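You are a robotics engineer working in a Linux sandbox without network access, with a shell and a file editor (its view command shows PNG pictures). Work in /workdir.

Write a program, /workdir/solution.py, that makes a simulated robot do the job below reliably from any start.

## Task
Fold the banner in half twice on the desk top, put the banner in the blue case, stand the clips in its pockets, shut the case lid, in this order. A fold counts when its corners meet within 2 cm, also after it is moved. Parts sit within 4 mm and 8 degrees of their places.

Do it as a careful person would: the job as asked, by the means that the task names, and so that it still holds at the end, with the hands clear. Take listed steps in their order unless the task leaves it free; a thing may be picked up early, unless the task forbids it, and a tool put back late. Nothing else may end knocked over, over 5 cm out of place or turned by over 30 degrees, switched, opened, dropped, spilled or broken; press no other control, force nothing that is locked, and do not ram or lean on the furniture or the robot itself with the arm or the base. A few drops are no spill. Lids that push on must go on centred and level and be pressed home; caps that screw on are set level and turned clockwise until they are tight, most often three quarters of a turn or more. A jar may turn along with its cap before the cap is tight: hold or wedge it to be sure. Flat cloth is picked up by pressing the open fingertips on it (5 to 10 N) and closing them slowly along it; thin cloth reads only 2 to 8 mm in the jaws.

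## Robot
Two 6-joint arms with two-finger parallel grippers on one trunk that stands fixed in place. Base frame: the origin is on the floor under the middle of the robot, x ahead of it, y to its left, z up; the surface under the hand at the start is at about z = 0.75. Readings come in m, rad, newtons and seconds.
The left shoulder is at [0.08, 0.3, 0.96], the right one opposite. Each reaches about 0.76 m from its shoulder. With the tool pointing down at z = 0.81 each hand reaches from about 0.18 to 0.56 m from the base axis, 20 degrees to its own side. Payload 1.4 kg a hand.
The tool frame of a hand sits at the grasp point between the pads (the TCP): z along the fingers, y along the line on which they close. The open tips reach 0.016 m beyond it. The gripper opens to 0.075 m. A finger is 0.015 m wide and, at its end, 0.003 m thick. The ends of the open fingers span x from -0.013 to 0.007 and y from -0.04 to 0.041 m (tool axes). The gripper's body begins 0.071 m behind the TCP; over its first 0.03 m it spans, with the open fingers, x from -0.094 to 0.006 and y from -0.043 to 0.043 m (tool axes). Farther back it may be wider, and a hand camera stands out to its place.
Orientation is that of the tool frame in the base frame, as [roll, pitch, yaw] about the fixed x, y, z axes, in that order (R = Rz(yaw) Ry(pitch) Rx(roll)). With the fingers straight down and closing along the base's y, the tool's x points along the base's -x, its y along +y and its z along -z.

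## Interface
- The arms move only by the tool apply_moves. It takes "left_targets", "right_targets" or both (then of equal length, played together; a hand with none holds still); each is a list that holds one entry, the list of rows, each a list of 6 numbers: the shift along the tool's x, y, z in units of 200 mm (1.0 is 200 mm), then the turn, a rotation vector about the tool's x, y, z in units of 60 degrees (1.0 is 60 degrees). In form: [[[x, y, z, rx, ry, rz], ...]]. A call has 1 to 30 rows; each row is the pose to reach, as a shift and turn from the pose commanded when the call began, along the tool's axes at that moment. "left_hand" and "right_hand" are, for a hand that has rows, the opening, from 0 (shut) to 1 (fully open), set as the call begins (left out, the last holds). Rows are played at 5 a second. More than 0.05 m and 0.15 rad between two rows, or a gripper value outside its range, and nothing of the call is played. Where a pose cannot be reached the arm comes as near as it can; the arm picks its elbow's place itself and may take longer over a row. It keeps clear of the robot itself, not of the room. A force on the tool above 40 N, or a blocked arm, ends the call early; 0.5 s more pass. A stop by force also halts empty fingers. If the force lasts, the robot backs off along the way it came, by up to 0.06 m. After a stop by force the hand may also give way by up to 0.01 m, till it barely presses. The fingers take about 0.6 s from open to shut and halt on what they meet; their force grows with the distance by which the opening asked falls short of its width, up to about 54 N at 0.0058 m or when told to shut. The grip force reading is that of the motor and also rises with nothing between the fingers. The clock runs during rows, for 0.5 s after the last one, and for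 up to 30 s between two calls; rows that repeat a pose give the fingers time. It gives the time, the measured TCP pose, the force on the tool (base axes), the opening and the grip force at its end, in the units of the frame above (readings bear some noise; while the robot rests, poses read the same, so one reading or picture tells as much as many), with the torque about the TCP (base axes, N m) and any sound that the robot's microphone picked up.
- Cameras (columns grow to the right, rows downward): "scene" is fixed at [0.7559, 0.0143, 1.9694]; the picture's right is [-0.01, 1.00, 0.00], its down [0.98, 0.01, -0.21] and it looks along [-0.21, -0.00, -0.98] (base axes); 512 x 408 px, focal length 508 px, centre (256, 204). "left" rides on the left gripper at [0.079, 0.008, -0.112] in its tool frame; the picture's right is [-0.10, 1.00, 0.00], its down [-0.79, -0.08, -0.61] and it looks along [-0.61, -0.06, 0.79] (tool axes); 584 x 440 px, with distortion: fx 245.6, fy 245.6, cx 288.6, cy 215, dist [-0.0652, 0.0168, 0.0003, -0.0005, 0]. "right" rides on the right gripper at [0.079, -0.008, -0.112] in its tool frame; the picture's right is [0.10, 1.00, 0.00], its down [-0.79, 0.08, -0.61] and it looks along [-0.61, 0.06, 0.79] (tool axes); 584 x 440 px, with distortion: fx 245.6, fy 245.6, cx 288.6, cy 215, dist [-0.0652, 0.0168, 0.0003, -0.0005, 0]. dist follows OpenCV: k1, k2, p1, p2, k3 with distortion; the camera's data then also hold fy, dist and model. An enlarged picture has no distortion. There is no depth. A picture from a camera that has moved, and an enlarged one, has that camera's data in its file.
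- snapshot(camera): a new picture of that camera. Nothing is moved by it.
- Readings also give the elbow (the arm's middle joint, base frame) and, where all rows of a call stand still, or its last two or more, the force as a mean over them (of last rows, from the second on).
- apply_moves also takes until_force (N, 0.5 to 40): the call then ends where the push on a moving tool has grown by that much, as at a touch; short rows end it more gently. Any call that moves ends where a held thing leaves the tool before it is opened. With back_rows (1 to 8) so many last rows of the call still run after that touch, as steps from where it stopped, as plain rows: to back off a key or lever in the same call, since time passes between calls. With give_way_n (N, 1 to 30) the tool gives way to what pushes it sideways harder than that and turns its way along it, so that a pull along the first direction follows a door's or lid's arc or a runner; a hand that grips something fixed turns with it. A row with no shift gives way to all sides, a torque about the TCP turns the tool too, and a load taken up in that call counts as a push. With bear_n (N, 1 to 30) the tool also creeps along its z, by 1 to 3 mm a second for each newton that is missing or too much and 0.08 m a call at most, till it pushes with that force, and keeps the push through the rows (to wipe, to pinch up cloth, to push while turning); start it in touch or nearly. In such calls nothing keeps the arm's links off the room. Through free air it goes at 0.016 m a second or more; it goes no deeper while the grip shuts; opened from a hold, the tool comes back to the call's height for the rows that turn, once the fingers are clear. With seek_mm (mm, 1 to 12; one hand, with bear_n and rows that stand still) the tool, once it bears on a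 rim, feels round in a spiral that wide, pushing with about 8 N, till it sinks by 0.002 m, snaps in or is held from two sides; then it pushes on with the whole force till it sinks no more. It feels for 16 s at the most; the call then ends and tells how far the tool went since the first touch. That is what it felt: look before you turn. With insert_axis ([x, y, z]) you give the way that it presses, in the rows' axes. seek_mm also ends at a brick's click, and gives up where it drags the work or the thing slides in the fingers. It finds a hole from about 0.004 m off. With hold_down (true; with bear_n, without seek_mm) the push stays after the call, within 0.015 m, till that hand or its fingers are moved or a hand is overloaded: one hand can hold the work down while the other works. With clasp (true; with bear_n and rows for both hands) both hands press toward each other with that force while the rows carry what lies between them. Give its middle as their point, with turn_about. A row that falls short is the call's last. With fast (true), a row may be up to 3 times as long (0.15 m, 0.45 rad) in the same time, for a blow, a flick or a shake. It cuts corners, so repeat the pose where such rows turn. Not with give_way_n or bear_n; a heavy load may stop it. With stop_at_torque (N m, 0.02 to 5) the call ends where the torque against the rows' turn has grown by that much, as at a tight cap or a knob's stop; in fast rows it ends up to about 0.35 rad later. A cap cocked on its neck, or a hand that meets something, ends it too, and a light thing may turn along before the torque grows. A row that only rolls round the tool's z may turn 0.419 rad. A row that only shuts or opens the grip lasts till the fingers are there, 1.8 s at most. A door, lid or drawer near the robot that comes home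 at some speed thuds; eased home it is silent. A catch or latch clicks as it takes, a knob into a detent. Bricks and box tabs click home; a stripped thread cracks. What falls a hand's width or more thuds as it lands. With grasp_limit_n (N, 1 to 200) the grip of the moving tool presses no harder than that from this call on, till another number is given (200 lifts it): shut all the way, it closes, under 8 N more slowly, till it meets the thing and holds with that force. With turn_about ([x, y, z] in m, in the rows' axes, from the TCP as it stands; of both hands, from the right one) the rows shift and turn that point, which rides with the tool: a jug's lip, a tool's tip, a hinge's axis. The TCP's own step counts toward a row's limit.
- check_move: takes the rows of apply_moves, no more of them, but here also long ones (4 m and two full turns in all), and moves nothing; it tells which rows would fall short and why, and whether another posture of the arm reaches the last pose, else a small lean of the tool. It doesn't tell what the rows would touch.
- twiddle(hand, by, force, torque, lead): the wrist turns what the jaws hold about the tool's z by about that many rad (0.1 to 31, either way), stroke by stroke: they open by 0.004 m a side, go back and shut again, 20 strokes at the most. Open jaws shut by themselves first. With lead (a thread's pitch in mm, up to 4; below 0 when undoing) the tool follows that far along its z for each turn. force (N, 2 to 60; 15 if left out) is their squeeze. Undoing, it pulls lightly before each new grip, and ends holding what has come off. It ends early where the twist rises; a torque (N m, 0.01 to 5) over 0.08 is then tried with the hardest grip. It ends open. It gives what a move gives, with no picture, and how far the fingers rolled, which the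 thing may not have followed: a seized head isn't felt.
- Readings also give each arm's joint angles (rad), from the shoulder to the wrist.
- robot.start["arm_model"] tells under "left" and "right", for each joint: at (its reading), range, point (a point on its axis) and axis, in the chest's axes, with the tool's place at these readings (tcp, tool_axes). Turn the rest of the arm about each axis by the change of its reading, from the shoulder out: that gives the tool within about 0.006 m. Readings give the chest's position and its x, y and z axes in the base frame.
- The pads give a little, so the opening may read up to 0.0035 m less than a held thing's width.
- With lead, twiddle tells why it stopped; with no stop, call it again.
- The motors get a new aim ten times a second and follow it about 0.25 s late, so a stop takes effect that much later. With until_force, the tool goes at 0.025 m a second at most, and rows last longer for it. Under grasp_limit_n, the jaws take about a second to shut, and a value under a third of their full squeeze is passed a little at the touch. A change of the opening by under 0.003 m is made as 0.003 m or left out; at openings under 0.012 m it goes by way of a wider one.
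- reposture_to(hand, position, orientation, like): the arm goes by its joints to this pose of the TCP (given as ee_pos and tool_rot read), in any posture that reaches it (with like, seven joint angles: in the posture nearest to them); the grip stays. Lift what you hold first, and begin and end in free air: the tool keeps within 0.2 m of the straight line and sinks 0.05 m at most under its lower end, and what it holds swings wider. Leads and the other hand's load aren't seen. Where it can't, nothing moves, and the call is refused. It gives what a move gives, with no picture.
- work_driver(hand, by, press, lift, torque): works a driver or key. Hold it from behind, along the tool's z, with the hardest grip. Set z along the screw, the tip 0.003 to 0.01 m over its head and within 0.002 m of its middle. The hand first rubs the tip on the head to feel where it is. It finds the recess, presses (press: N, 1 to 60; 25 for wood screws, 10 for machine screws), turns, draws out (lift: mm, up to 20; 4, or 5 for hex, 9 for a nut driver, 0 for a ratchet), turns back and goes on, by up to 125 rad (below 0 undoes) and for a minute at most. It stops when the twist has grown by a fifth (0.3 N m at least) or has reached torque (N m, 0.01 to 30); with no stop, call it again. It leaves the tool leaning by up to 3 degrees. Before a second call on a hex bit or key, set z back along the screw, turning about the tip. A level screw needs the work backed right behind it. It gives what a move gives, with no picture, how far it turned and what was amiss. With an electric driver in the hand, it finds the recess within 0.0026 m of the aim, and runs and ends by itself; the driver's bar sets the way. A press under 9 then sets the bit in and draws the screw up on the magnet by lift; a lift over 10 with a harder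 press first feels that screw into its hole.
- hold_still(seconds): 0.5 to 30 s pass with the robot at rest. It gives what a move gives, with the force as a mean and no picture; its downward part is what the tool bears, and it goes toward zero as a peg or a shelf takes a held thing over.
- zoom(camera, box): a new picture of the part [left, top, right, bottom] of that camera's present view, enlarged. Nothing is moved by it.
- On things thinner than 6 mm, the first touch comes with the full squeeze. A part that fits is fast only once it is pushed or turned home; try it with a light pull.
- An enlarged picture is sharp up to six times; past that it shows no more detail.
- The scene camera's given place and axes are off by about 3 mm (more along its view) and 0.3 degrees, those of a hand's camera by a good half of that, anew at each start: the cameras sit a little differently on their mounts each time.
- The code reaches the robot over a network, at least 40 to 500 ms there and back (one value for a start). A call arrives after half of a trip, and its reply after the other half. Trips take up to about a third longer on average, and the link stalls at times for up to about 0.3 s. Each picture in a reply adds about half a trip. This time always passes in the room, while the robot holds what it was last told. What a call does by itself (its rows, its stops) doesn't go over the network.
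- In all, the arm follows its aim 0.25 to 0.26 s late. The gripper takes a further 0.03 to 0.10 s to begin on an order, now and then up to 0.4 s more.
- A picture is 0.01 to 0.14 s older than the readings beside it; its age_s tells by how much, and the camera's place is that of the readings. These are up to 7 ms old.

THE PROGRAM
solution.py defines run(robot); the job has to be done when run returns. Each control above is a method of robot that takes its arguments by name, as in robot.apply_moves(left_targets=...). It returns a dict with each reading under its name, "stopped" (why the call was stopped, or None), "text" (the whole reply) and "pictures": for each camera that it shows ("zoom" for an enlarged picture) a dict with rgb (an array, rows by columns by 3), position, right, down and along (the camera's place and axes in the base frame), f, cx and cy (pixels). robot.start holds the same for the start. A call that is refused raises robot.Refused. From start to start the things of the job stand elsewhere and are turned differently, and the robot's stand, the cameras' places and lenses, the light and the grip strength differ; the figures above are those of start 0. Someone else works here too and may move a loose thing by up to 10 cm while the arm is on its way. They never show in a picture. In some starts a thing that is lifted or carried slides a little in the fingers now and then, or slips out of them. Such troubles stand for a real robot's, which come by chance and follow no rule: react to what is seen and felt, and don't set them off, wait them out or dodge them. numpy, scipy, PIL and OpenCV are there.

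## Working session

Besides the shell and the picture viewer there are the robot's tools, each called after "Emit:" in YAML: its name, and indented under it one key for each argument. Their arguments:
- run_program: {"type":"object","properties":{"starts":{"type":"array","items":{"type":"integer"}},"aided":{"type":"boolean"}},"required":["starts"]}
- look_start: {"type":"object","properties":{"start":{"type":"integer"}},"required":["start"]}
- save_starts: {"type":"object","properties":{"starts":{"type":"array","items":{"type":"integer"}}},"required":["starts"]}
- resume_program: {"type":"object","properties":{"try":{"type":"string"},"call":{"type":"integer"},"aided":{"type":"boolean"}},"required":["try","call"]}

Start 0 reads:
time: 0.0
left_ee_pos: [0.3974, 0.3009, 0.8828]
left_tool_rot: [3.14, 0.002, 3.133]
left_force: [0.2, 0.2, -0.5]
left_ft_torque: [0.0, -0.03, 0.01]
left_finger_gap: 0.075
left_grasp_force: 0.1
left_joint angles: [0.0, 0.469, 0.0, 1.634, 1.037, 1.573, -0.009]
left_elbow: [0.199, 0.3, 1.196]
right_ee_pos: [0.3968, -0.3039, 0.8831]
right_tool_rot: [-3.133, 0.002, -3.136]
right_force: [-0.3, 0.8, -0.6]
right_ft_torque: [-0.04, 0.03, -0.04]
right_finger_gap: 0.075
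right_grasp_force: 0.0
right_joint angles: [-0.005, 0.468, 0.0, 1.635, 1.038, 1.58, -0.01]
right_elbow: [0.199, -0.301, 1.1961]
chest position: [-0.0001, -0.0001, 0.9601]
chest axes: [[1.0, 0.0, 0.0], [0.0, 1.0, 0.0], [0.0, 0.0, 1.0]]
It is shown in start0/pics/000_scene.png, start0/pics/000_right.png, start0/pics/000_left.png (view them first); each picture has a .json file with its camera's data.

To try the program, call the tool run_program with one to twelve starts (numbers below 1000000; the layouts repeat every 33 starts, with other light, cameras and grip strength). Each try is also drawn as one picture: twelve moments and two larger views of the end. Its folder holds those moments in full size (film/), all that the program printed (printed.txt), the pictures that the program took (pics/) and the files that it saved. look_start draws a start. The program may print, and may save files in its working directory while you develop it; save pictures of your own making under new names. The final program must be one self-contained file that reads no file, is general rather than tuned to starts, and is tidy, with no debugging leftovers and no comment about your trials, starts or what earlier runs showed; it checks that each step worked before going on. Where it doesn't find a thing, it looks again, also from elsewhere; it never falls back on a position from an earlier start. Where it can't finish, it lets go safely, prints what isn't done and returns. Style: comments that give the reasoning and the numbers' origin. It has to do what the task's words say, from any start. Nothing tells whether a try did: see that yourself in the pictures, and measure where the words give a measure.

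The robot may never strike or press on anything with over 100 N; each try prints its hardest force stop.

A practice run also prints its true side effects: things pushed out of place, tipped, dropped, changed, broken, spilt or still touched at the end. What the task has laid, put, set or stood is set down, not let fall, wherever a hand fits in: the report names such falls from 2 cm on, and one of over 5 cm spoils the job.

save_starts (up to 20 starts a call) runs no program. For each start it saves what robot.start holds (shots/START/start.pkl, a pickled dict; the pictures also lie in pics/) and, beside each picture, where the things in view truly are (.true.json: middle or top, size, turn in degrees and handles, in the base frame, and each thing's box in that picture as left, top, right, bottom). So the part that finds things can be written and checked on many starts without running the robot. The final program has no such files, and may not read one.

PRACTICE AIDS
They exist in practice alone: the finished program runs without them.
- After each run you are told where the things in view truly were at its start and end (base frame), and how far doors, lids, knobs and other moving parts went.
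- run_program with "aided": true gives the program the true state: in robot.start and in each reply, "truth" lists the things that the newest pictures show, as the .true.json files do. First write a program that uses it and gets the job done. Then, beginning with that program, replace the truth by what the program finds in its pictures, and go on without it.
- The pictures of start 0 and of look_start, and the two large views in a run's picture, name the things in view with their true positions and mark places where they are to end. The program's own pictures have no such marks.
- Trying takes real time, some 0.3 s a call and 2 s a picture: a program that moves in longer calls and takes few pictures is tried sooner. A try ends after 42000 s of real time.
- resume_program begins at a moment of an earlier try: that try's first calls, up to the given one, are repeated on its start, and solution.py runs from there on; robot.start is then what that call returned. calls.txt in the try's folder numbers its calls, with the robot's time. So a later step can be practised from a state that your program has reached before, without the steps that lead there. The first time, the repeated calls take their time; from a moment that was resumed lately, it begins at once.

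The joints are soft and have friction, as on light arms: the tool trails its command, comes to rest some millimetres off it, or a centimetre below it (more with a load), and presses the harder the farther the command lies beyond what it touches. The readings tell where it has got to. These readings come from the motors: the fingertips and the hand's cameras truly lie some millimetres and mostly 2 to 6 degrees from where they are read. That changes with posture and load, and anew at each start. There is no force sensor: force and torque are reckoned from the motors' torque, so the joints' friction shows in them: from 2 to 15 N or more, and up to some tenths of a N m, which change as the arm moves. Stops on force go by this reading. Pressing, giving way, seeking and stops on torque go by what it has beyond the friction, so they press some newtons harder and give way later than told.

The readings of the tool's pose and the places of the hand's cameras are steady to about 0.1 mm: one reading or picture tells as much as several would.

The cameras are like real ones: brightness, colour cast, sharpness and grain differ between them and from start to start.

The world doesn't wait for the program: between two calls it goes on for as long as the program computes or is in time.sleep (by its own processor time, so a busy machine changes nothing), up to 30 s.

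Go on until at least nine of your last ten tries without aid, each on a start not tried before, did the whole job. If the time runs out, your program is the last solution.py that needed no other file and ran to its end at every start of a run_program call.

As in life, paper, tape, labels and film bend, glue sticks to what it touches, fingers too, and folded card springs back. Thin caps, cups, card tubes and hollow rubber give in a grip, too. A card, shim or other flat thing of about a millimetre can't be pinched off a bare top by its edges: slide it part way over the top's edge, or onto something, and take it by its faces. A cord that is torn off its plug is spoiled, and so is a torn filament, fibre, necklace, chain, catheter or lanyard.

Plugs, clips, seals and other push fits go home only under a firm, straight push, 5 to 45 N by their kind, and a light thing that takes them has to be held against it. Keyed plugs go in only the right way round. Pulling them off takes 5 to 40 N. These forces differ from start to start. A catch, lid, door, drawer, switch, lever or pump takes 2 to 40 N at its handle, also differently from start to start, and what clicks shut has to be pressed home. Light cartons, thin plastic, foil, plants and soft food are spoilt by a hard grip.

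```bash
cd /workdir; ls -laR . | head -50; cat start0/pics/*.json; nproc; free -g; python3 -V
```

```text
.:
total 16
drwxr-xr-x  4 agent agent 4096 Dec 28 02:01 .
drwxr-xr-x 22 root  root  4096 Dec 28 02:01 ..
drwxr-xr-x  2 agent agent 4096 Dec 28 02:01 pics
drwxr-xr-x  3 agent agent 4096 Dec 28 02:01 start0

./pics:
total 8
drwxr-xr-x 2 agent agent 4096 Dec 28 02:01 .
drwxr-xr-x 4 agent agent 4096 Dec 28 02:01 ..

./start0:
total 12
drwxr-xr-x 3 agent agent 4096 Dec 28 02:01 .
drwxr-xr-x 4 agent agent 4096 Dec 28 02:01 ..
drwxr-xr-x 2 agent agent 4096 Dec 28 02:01 pics

./start0/pics:
total 896
drwxr-xr-x 2 agent agent   4096 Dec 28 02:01 .
drwxr-xr-x 3 agent agent   4096 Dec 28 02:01 ..
-rw-r--r-- 1 agent agent    277 Jan  1  1970 000_left.json
-rw-r--r-- 1 agent agent 341760 Jan  1  1970 000_left.png
-rw-r--r-- 1 agent agent    278 Jan  1  1970 000_right.json
-rw-r--r-- 1 agent agent 291856 Jan  1  1970 000_right.png
-rw-r--r-- 1 agent agent    194 Jan  1  1970 000_scene.json
-rw-r--r-- 1 agent agent 255428 Jan  1  1970 000_scene.png
{"position": [0.3187, 0.3095, 0.9951], "right": [0.107, 0.9942, 0.0022], "down": [0.7851, -0.0858, 0.6135], "along": [0.6101, -0.0638, -0.7898], "f": 245.6, "cx": 288.6, "cy": 215.0, "fy": 245.6, "dist": [-0.0652, 0.0168, 0.0003, -0.0005, 0], "model": "radial", "age_s": 0.051}{"position": [0.3178, -0.3107, 0.9949], "right": [-0.1023, 0.9947, -0.0098], "down": [0.7857, 0.0868, 0.6124], "along": [0.6101, 0.055, -0.7905], "f": 245.6, "cx": 288.6, "cy": 215.0, "fy": 245.6, "dist": [-0.0652, 0.0168, 0.0003, -0.0005, 0], "model": "radial", "age_s": 0.032}{"position": [0.7559, 0.0143, 1.9694], "right": [-0.0052, 1.0, 0.0], "down": [0.9767, 0.005, -0.2145], "along": [-0.2145, -0.0011, -0.9767], "f": 508.4, "cx": 256.0, "cy": 204.0, "age_s": 0.104}2
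               total        used        free      shared  buff/cache   available
Mem:               3           0           3           0           0           3
Swap:              0           0           0
Python 3.13.15
```

View /workdir/start0/pics/000_scene.png

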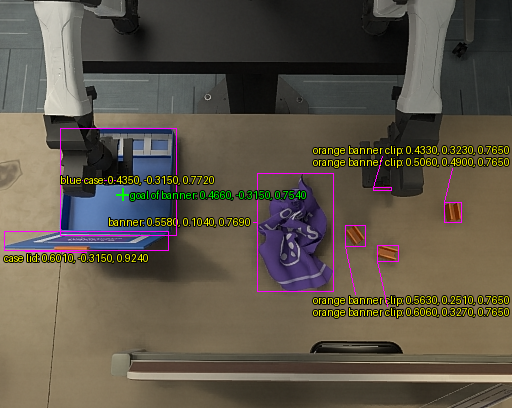

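View /workdir/start0/pics/000_left.png

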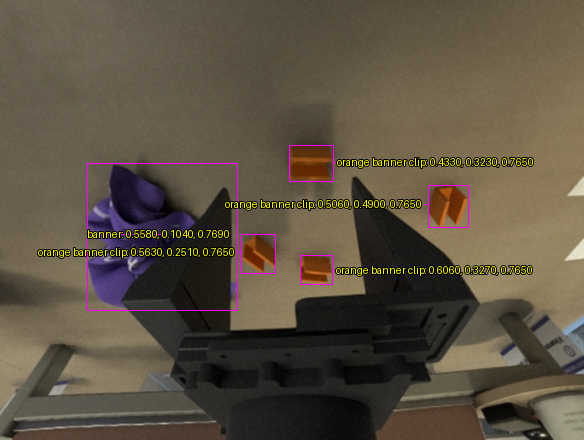

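View /workdir/start0/pics/000_right.png

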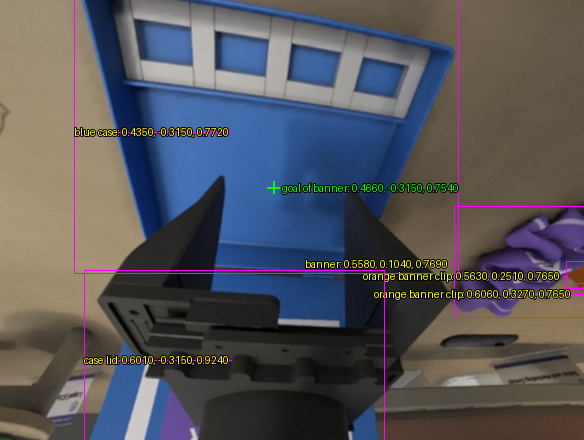

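Emit:
save_starts:
  starts: [0,1,2,3,4,5,6,7,8,9,10,11,12,13,14,15,16,17,18,19]

```text
shots/0: start.pkl, pics/000_scene.true.json, pics/000_right.true.json, pics/000_left.true.json
shots/1: start.pkl, pics/000_scene.true.json, pics/000_right.true.json, pics/000_left.true.json
shots/2: start.pkl, pics/000_scene.true.json, pics/000_right.true.json, pics/000_left.true.json
shots/3: start.pkl, pics/000_scene.true.json, pics/000_right.true.json, pics/000_left.true.json
shots/4: start.pkl, pics/000_scene.true.json, pics/000_right.true.json, pics/000_left.true.json
shots/5: start.pkl, pics/000_scene.true.json, pics/000_right.true.json, pics/000_left.true.json
shots/6: start.pkl, pics/000_scene.true.json, pics/000_right.true.json, pics/000_left.true.json
shots/7: start.pkl, pics/000_scene.true.json, pics/000_right.true.json, pics/000_left.true.json
shots/8: start.pkl, pics/000_scene.true.json, pics/000_right.true.json, pics/000_left.true.json
shots/9: start.pkl, pics/000_scene.true.json, pics/000_right.true.json, pics/000_left.true.json
shots/10: start.pkl, pics/000_scene.true.json, pics/000_right.true.json, pics/000_left.true.json
shots/11: start.pkl, pics/000_scene.true.json, pics/000_right.true.json, pics/000_left.true.json
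shots/12: start.pkl, pics/000_scene.true.json, pics/000_right.true.json, pics/000_left.true.json
shots/13: start.pkl, pics/000_scene.true.json, pics/000_right.true.json, pics/000_left.true.json
shots/14: start.pkl, pics/000_scene.true.json, pics/000_right.true.json, pics/000_left.true.json
shots/15: start.pkl, pics/000_scene.true.json, pics/000_right.true.json, pics/000_left.true.json
shots/16: start.pkl, pics/000_scene.true.json, pics/000_right.true.json, pics/000_left.true.json
shots/17: start.pkl, pics/000_scene.true.json, pics/000_right.true.json, pics/000_left.true.json
shots/18: start.pkl, pics/000_scene.true.json, pics/000_right.true.json, pics/000_left.true.json
shots/19: start.pkl, pics/000_scene.true.json, pics/000_right.true.json, pics/000_left.true.json
```

Emit:
look_start:
  start: 1

```text
time: 0.0
left_ee_pos: [0.3972, 0.3012, 0.8828]
left_tool_rot: [-3.136, 0.002, 3.138]
left_force: [-1.0, -0.8, -0.8]
left_ft_torque: [-0.01, -0.02, -0.01]
left_finger_gap: 0.075
left_grasp_force: 0.0
left_joint angles: [-0.005, 0.469, 0.0, 1.634, 1.038, 1.566, -0.01]
left_elbow: [0.199, 0.3009, 1.1962]
right_ee_pos: [0.3977, -0.2978, 0.8826]
right_tool_rot: [3.131, 0.002, -3.129]
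right_force: [-0.2, 0.3, -0.7]
right_ft_torque: [-0.03, 0.03, -0.02]
right_finger_gap: 0.075
right_grasp_force: 0.0
right_joint angles: [0.002, 0.469, 0.0, 1.632, 1.038, 1.56, -0.01]
right_elbow: [0.1999, -0.2999, 1.1949]
chest position: [0.0001, 0.0, 0.96]
chest axes: [[1.0, 0.0, 0.0], [0.0, 1.0, 0.0], [0.0, 0.0, 1.0]]
pictures: runs/002_start1/pics/000_scene.png, runs/002_start1/pics/000_right.png, runs/002_start1/pics/000_left.png
```

Emit:
save_starts:
  starts: [20,21,22,23,24,25,26,27,28,29,30,31,32]

```text
shots/20: start.pkl, pics/000_scene.true.json, pics/000_right.true.json, pics/000_left.true.json
shots/21: start.pkl, pics/000_scene.true.json, pics/000_right.true.json, pics/000_left.true.json
shots/22: start.pkl, pics/000_scene.true.json, pics/000_right.true.json, pics/000_left.true.json
shots/23: start.pkl, pics/000_scene.true.json, pics/000_right.true.json, pics/000_left.true.json
shots/24: start.pkl, pics/000_scene.true.json, pics/000_right.true.json, pics/000_left.true.json
shots/25: start.pkl, pics/000_scene.true.json, pics/000_right.true.json, pics/000_left.true.json
shots/26: start.pkl, pics/000_scene.true.json, pics/000_right.true.json, pics/000_left.true.json
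shots/27: start.pkl, pics/000_scene.true.json, pics/000_right.true.json, pics/000_left.true.json
shots/28: start.pkl, pics/000_scene.true.json, pics/000_right.true.json, pics/000_left.true.json
shots/29: start.pkl, pics/000_scene.true.json, pics/000_right.true.json, pics/000_left.true.json
shots/30: start.pkl, pics/000_scene.true.json, pics/000_right.true.json, pics/000_left.true.json
shots/31: start.pkl, pics/000_scene.true.json, pics/000_right.true.json, pics/000_left.true.json
shots/32: start.pkl, pics/000_scene.true.json, pics/000_right.true.json, pics/000_left.true.json
```

```bash
cd /workdir; ls shots/0 shots/0/pics; cat shots/0/pics/000_scene.true.json; echo; python3 -c "
import pickle
d=pickle.load(open('shots/0/start.pkl','rb'))
for k,v in d.items():
    if k=='pictures':
        for c,p in v.items():
            print(c,{a:(b if a!='rgb' else b.shape) for a,b in p.items()})
    else: print(k,':',v)
"; pip list 2>/dev/null
```

```text
shots/0:
pics
start.pkl

shots/0/pics:
000_left.json
000_left.png
000_left.true.json
000_right.json
000_right.png
000_right.true.json
000_scene.json
000_scene.png
000_scene.true.json
{"time_s": 0.0, "things": [{"name": "banner", "centre": [0.558, 0.104, 0.769], "corners": [[0.41, 0.13, 0.774], [0.481, 0.052, 0.767], [0.683, 0.076, 0.752], [0.678, 0.186, 0.753]], "top_z": 0.812, "own_corners": [[0.41, 0.13, 0.774], [0.492, 0.093, 0.751], [0.665, 0.091, 0.751], [0.648, 0.201, 0.751]], "lies_open": 0.28, "box": [257, 173, 333, 291]}, {"name": "desk top", "top": [0.535, 0.01, 0.75], "size": [0.94, 0.55], "yaw": -90.0}, {"name": "banner case", "top": [0.466, -0.315, 0.754], "size": [0.248, 0.187], "yaw": -90.0}, {"name": "orange banner clip", "centre": [0.506, 0.49, 0.765], "size": [0.04, 0.025, 0.03], "yaw": -175.0, "tilt": 0, "foot_top_z":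 [0.75, 0.78], "box": [444, 202, 461, 222]}, {"name": "orange banner clip", "centre": [0.563, 0.251, 0.765], "size": [0.04, 0.025, 0.03], "yaw": 34.0, "tilt": 0, "foot_top_z": [0.75, 0.78], "box": [345, 225, 365, 246]}, {"name": "orange banner clip", "centre": [0.606, 0.327, 0.765], "size": [0.04, 0.025, 0.03], "yaw": -106.0, "tilt": 0, "foot_top_z": [0.75, 0.78], "box": [377, 245, 398, 261]}, {"name": "orange banner clip", "centre": [0.433, 0.323, 0.765], "size": [0.04, 0.025, 0.03], "yaw": -97.0, "tilt": 0, "foot_top_z": [0.75, 0.78], "box": [373, 187, 391, 190]}, {"name": "case lid", "centre": [0.601, -0.315, 0.924], "handles": [[0.636, -0.315, 1.056]], "moves": "turns", "axis": [0.0, 1.0, 0.0], "pivot": [0.566, -0.315, 0.796], "now": 105.0, "shut_open": [0.0, 105.0], "box": [4, 231, 168, 250]}, {"name": "blue case", "centre": [0.435, -0.315, 0.772], "size": [0.256, 0.256, 0.044], "yaw": -90.0, "tilt": 0, "foot_top_z": [0.75, 0.794], "box": [60, 128, 176, 235]}]}
stopped : None
text : time: 0.0
left_ee_pos: [0.3974, 0.3009, 0.8828]
left_tool_rot: [3.14, 0.002, 3.133]
left_force: [0.2, 0.2, -0.5]
left_ft_torque: [0.0, -0.03, 0.01]
left_finger_gap: 0.075
left_grasp_force: 0.1
left_joint angles: [0.0, 0.469, 0.0, 1.634, 1.037, 1.573, -0.009]
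left_elbow: [0.199, 0.3, 1.196]
right_ee_pos: [0.3968, -0.3039, 0.8831]
right_tool_rot: [-3.133, 0.002, -3.136]
right_force: [-0.3, 0.8, -0.6]
right_ft_torque: [-0.04, 0.03, -0.04]
right_finger_gap: 0.075
right_grasp_force: 0.0
right_joint angles: [-0.005, 0.468, 0.0, 1.635, 1.038, 1.58, -0.01]
right_elbow: [0.199, -0.301, 1.1961]
chest position: [-0.0001, -0.0001, 0.9601]
chest axes: [[1.0, 0.0, 0.0], [0.0, 1.0, 0.0], [0.0, 0.0, 1.0]]
time : 0.0
left_ee_pos : [0.3974, 0.3009, 0.8828]
left_tool_rot : [3.14, 0.002, 3.133]
left_force : [0.2, 0.2, -0.5]
left_ft_torque : [0.0, -0.03, 0.01]
left_finger_gap : 0.075
left_grasp_force : 0.1
left_joint angles : [0.0, 0.469, 0.0, 1.634, 1.037, 1.573, -0.009]
left_elbow : [0.199, 0.3, 1.196]
right_ee_pos : [0.3968, -0.3039, 0.8831]
right_tool_rot : [-3.133, 0.002, -3.136]
right_force : [-0.3, 0.8, -0.6]
right_ft_torque : [-0.04, 0.03, -0.04]
right_finger_gap : 0.075
right_grasp_force : 0.0
right_joint angles : [-0.005, 0.468, 0.0, 1.635, 1.038, 1.58, -0.01]
right_elbow : [0.199, -0.301, 1.1961]
chest position : [-0.0001, -0.0001, 0.9601]
chest axes : [[1.0, 0.0, 0.0], [0.0, 1.0, 0.0], [0.0, 0.0, 1.0]]
scene {'position': array([0.7559, 0.0143, 1.9694]), 'right': array([-0.0052,  1.    ,  0.    ]), 'down': array([ 0.9767,  0.005 , -0.2145]), 'along': array([-0.2145, -0.0011, -0.9767]), 'f': 508.4, 'cx': 256.0, 'cy': 204.0, 'age_s': 0.104, 'rgb': (408, 512, 3)}
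right {'position': array([ 0.3178, -0.3107,  0.9949]), 'right': array([-0.1023,  0.9947, -0.0098]), 'down': array([0.7857, 0.0868, 0.6124]), 'along': array([ 0.6101,  0.055 , -0.7905]), 'f': 245.6, 'cx': 288.6, 'cy': 215.0, 'fy': 245.6, 'dist': array([-0.0652,  0.0168,  0.0003, -0.0005,  0.    ]), 'model': 'radial', 'age_s': 0.032, 'rgb': (440, 584, 3)}
left {'position': array([0.3187, 0.3095, 0.9951]), 'right': array([0.107 , 0.9942, 0.0022]), 'down': array([ 0.7851, -0.0858,  0.6135]), 'along': array([ 0.6101, -0.0638, -0.7898]), 'f': 245.6, 'cx': 288.6, 'cy': 215.0, 'fy': 245.6, 'dist': array([-0.0652,  0.0168,  0.0003, -0.0005,  0.    ]), 'model': 'radial', 'age_s': 0.051, 'rgb': (440, 584, 3)}
arm_model : {'left': {'at': [-0.00017, 0.4688, 0.0, 1.63398, 1.03707, 1.57324, -0.0089], 'range': [[-2.58309, 3.01942], [-1.53589, 2.05949], [0.0, 0.0], [0.03491, 3.05433], [-1.53589, 1.53589], [0.03491, 3.10669], [-2.05949, 2.05949]], 'point': [[0.06, 0.3, -0.0409], [0.08, 0.3, 0.0], [0.08, 0.3, 0.0], [0.1993, 0.3, 0.2355], [0.4409, 0.3, 0.1629], [0.4805, 0.3001, 0.089], [0.441, 0.3001, 0.0536]], 'axis': [[0.0, 0.0, -1.0], [-0.0002, 1.0, 0.0], [0.0, 0.0, 0.0], [-0.0002, 1.0, 0.0], [-0.0002, 1.0, 0.0], [1.0, 0.0002, 0.0017], [-0.0017, -0.0024, 1.0]], 'slides': [False, False, False, False, False, False, False], 'tcp': [0.3973, 0.3008, -0.0774], 'tool_axes': [[-1.0, 0.0088, -0.0017], [0.0088, 1.0, 0.0024], [0.0017, 0.0024, -1.0]]}, 'right': {'at': [-0.00559, 0.46722, 0.0, 1.63502, 1.03777, 1.58022, -0.011], 'range': [[-2.58309, 3.01942], [-1.53589, 2.05949], [0.0, 0.0], [0.03491, 3.05433], [-1.53589, 1.53589], [0.03491, 3.10669], [-2.05949, 2.05949]], 'point': [[0.06, -0.3, -0.0409], [0.08, -0.3001, 0.0], [0.08, -0.3001, 0.0], [0.1989, -0.3008, 0.2357], [0.4405, -0.3021, 0.1632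], [0.4801, -0.3024, 0.0893], [0.4407, -0.3025, 0.0539]], 'axis': [[0.0, 0.0, 1.0], [0.0056, 1.0, 0.0], [0.0, 0.0, 0.0], [0.0056, 1.0, 0.0], [0.0056, 1.0, 0.0], [-1.0, 0.0056, -0.0014], [0.0014, -0.0095, -1.0]], 'slides': [False, False, False, False, False, False, False], 'tcp': [0.3969, -0.304, -0.0771], 'tool_axes': [[-1.0, -0.0054, -0.0013], [-0.0054, 0.9999, -0.0095], [0.0014, -0.0095, -1.0]]}}
```

```bash
cd /workdir; mkdir -p dev v; cat > dev/sheet.py <<'E'
import cv2,numpy as np,sys
def sheet(ims,cols,out):
    h=max(i.shape[0] for i in ims);w=max(i.shape[1] for i in ims)
    rows=(len(ims)+cols-1)//cols
    S=np.zeros((rows*h,cols*w,3),np.uint8)
    for k,i in enumerate(ims):
        S[k//cols*h:k//cols*h+i.shape[0],k%cols*w:k%cols*w+i.shape[1]]=i
    cv2.imwrite(out,S)
if __name__=='__main__':
    ims=[]
    for f in sys.argv[3:]:
        i=cv2.imread(f); cv2.putText(i,f[-28:],(3,12),0,0.4,(0,255,255),1); ims.append(i)
    sheet(ims,int(sys.argv[2]),sys.argv[1])
E
python3 dev/sheet.py v/a.png 3 shots/{0..11}/pics/000_scene.png
python3 dev/sheet.py v/b.png 3 shots/{12..23}/pics/000_scene.png
python3 dev/sheet.py v/c.png 3 shots/{24..32}/pics/000_scene.png
python3 - <<'E'
import json
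for s in range(33):
    d=json.load(open(f'shots/{s}/pics/000_scene.true.json'))
    print('---',s)
    for t in d['things']:
        n=t['name']
        if n=='banner': print(' ban',t['centre'],t['own_corners'],t['top_z'],t['lies_open'])
        elif 'clip' in n: print('  clip',t['centre'],t['size'],t['yaw'],end='')
        elif n=='case lid': print('\n lid',t['pivot'],t['axis'],t['now'],t['handles'])
        else: print(' ',n,t.get('top',t.get('centre')),t['size'],t['yaw'])
E
```

```text
--- 0
 ban [0.558, 0.104, 0.769] [[0.41, 0.13, 0.774], [0.492, 0.093, 0.751], [0.665, 0.091, 0.751], [0.648, 0.201, 0.751]] 0.812 0.28
  desk top [0.535, 0.01, 0.75] [0.94, 0.55] -90.0
  banner case [0.466, -0.315, 0.754] [0.248, 0.187] -90.0
  clip [0.506, 0.49, 0.765] [0.04, 0.025, 0.03] -175.0  clip [0.563, 0.251, 0.765] [0.04, 0.025, 0.03] 34.0  clip [0.606, 0.327, 0.765] [0.04, 0.025, 0.03] -106.0  clip [0.433, 0.323, 0.765] [0.04, 0.025, 0.03] -97.0
 lid [0.566, -0.315, 0.796] [0.0, 1.0, 0.0] 105.0 [[0.636, -0.315, 1.056]]
  blue case [0.435, -0.315, 0.772] [0.256, 0.256, 0.044] -90.0
--- 1
 ban [0.502, 0.054, 0.767] [[0.371, 0.095, 0.752], [0.44, 0.039, 0.752], [0.577, 0.075, 0.751], [0.599, 0.141, 0.752]] 0.815 0.26
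  desk top [0.535, 0.01, 0.75] [0.94, 0.55] -90.0
  banner case [0.466, -0.315, 0.754] [0.248, 0.187] -90.0
  clip [0.315, 0.32, 0.765] [0.04, 0.025, 0.03] 0.0  clip [0.495, 0.275, 0.765] [0.04, 0.025, 0.03] 41.0  clip [0.507, 0.459, 0.765] [0.04, 0.025, 0.03] 25.0  clip [0.372, 0.443, 0.765] [0.04, 0.025, 0.03] -131.0
 lid [0.566, -0.315, 0.796] [0.0, 1.0, 0.0] 105.0 [[0.636, -0.315, 1.056]]
  blue case [0.435, -0.315, 0.772] [0.256, 0.256, 0.044] -90.0
--- 2
 ban [0.403, 0.177, 0.772] [[0.264, 0.204, 0.766], [0.35, 0.17, 0.751], [0.477, 0.211, 0.751], [0.357, 0.166, 0.805]] 0.83 0.22
  desk top [0.485, 0.06, 0.75] [0.94, 0.55] -90.0
  banner case [0.416, -0.265, 0.754] [0.248, 0.187] -90.0
  clip [0.333, 0.458, 0.765] [0.04, 0.025, 0.03] 155.0  clip [0.248, 0.49, 0.765] [0.04, 0.025, 0.03] 132.0  clip [0.393, 0.419, 0.765] [0.04, 0.025, 0.03] -73.0  clip [0.65, 0.471, 0.765] [0.04, 0.025, 0.03] 80.0
 lid [0.516, -0.265, 0.796] [0.0, 1.0, 0.0] 105.0 [[0.586, -0.265, 1.056]]
  blue case [0.385, -0.265, 0.772] [0.256, 0.256, 0.044] -90.0Traceback (most recent call last):
  File "<stdin>", line 10, in <module>
KeyError: 'size'
```

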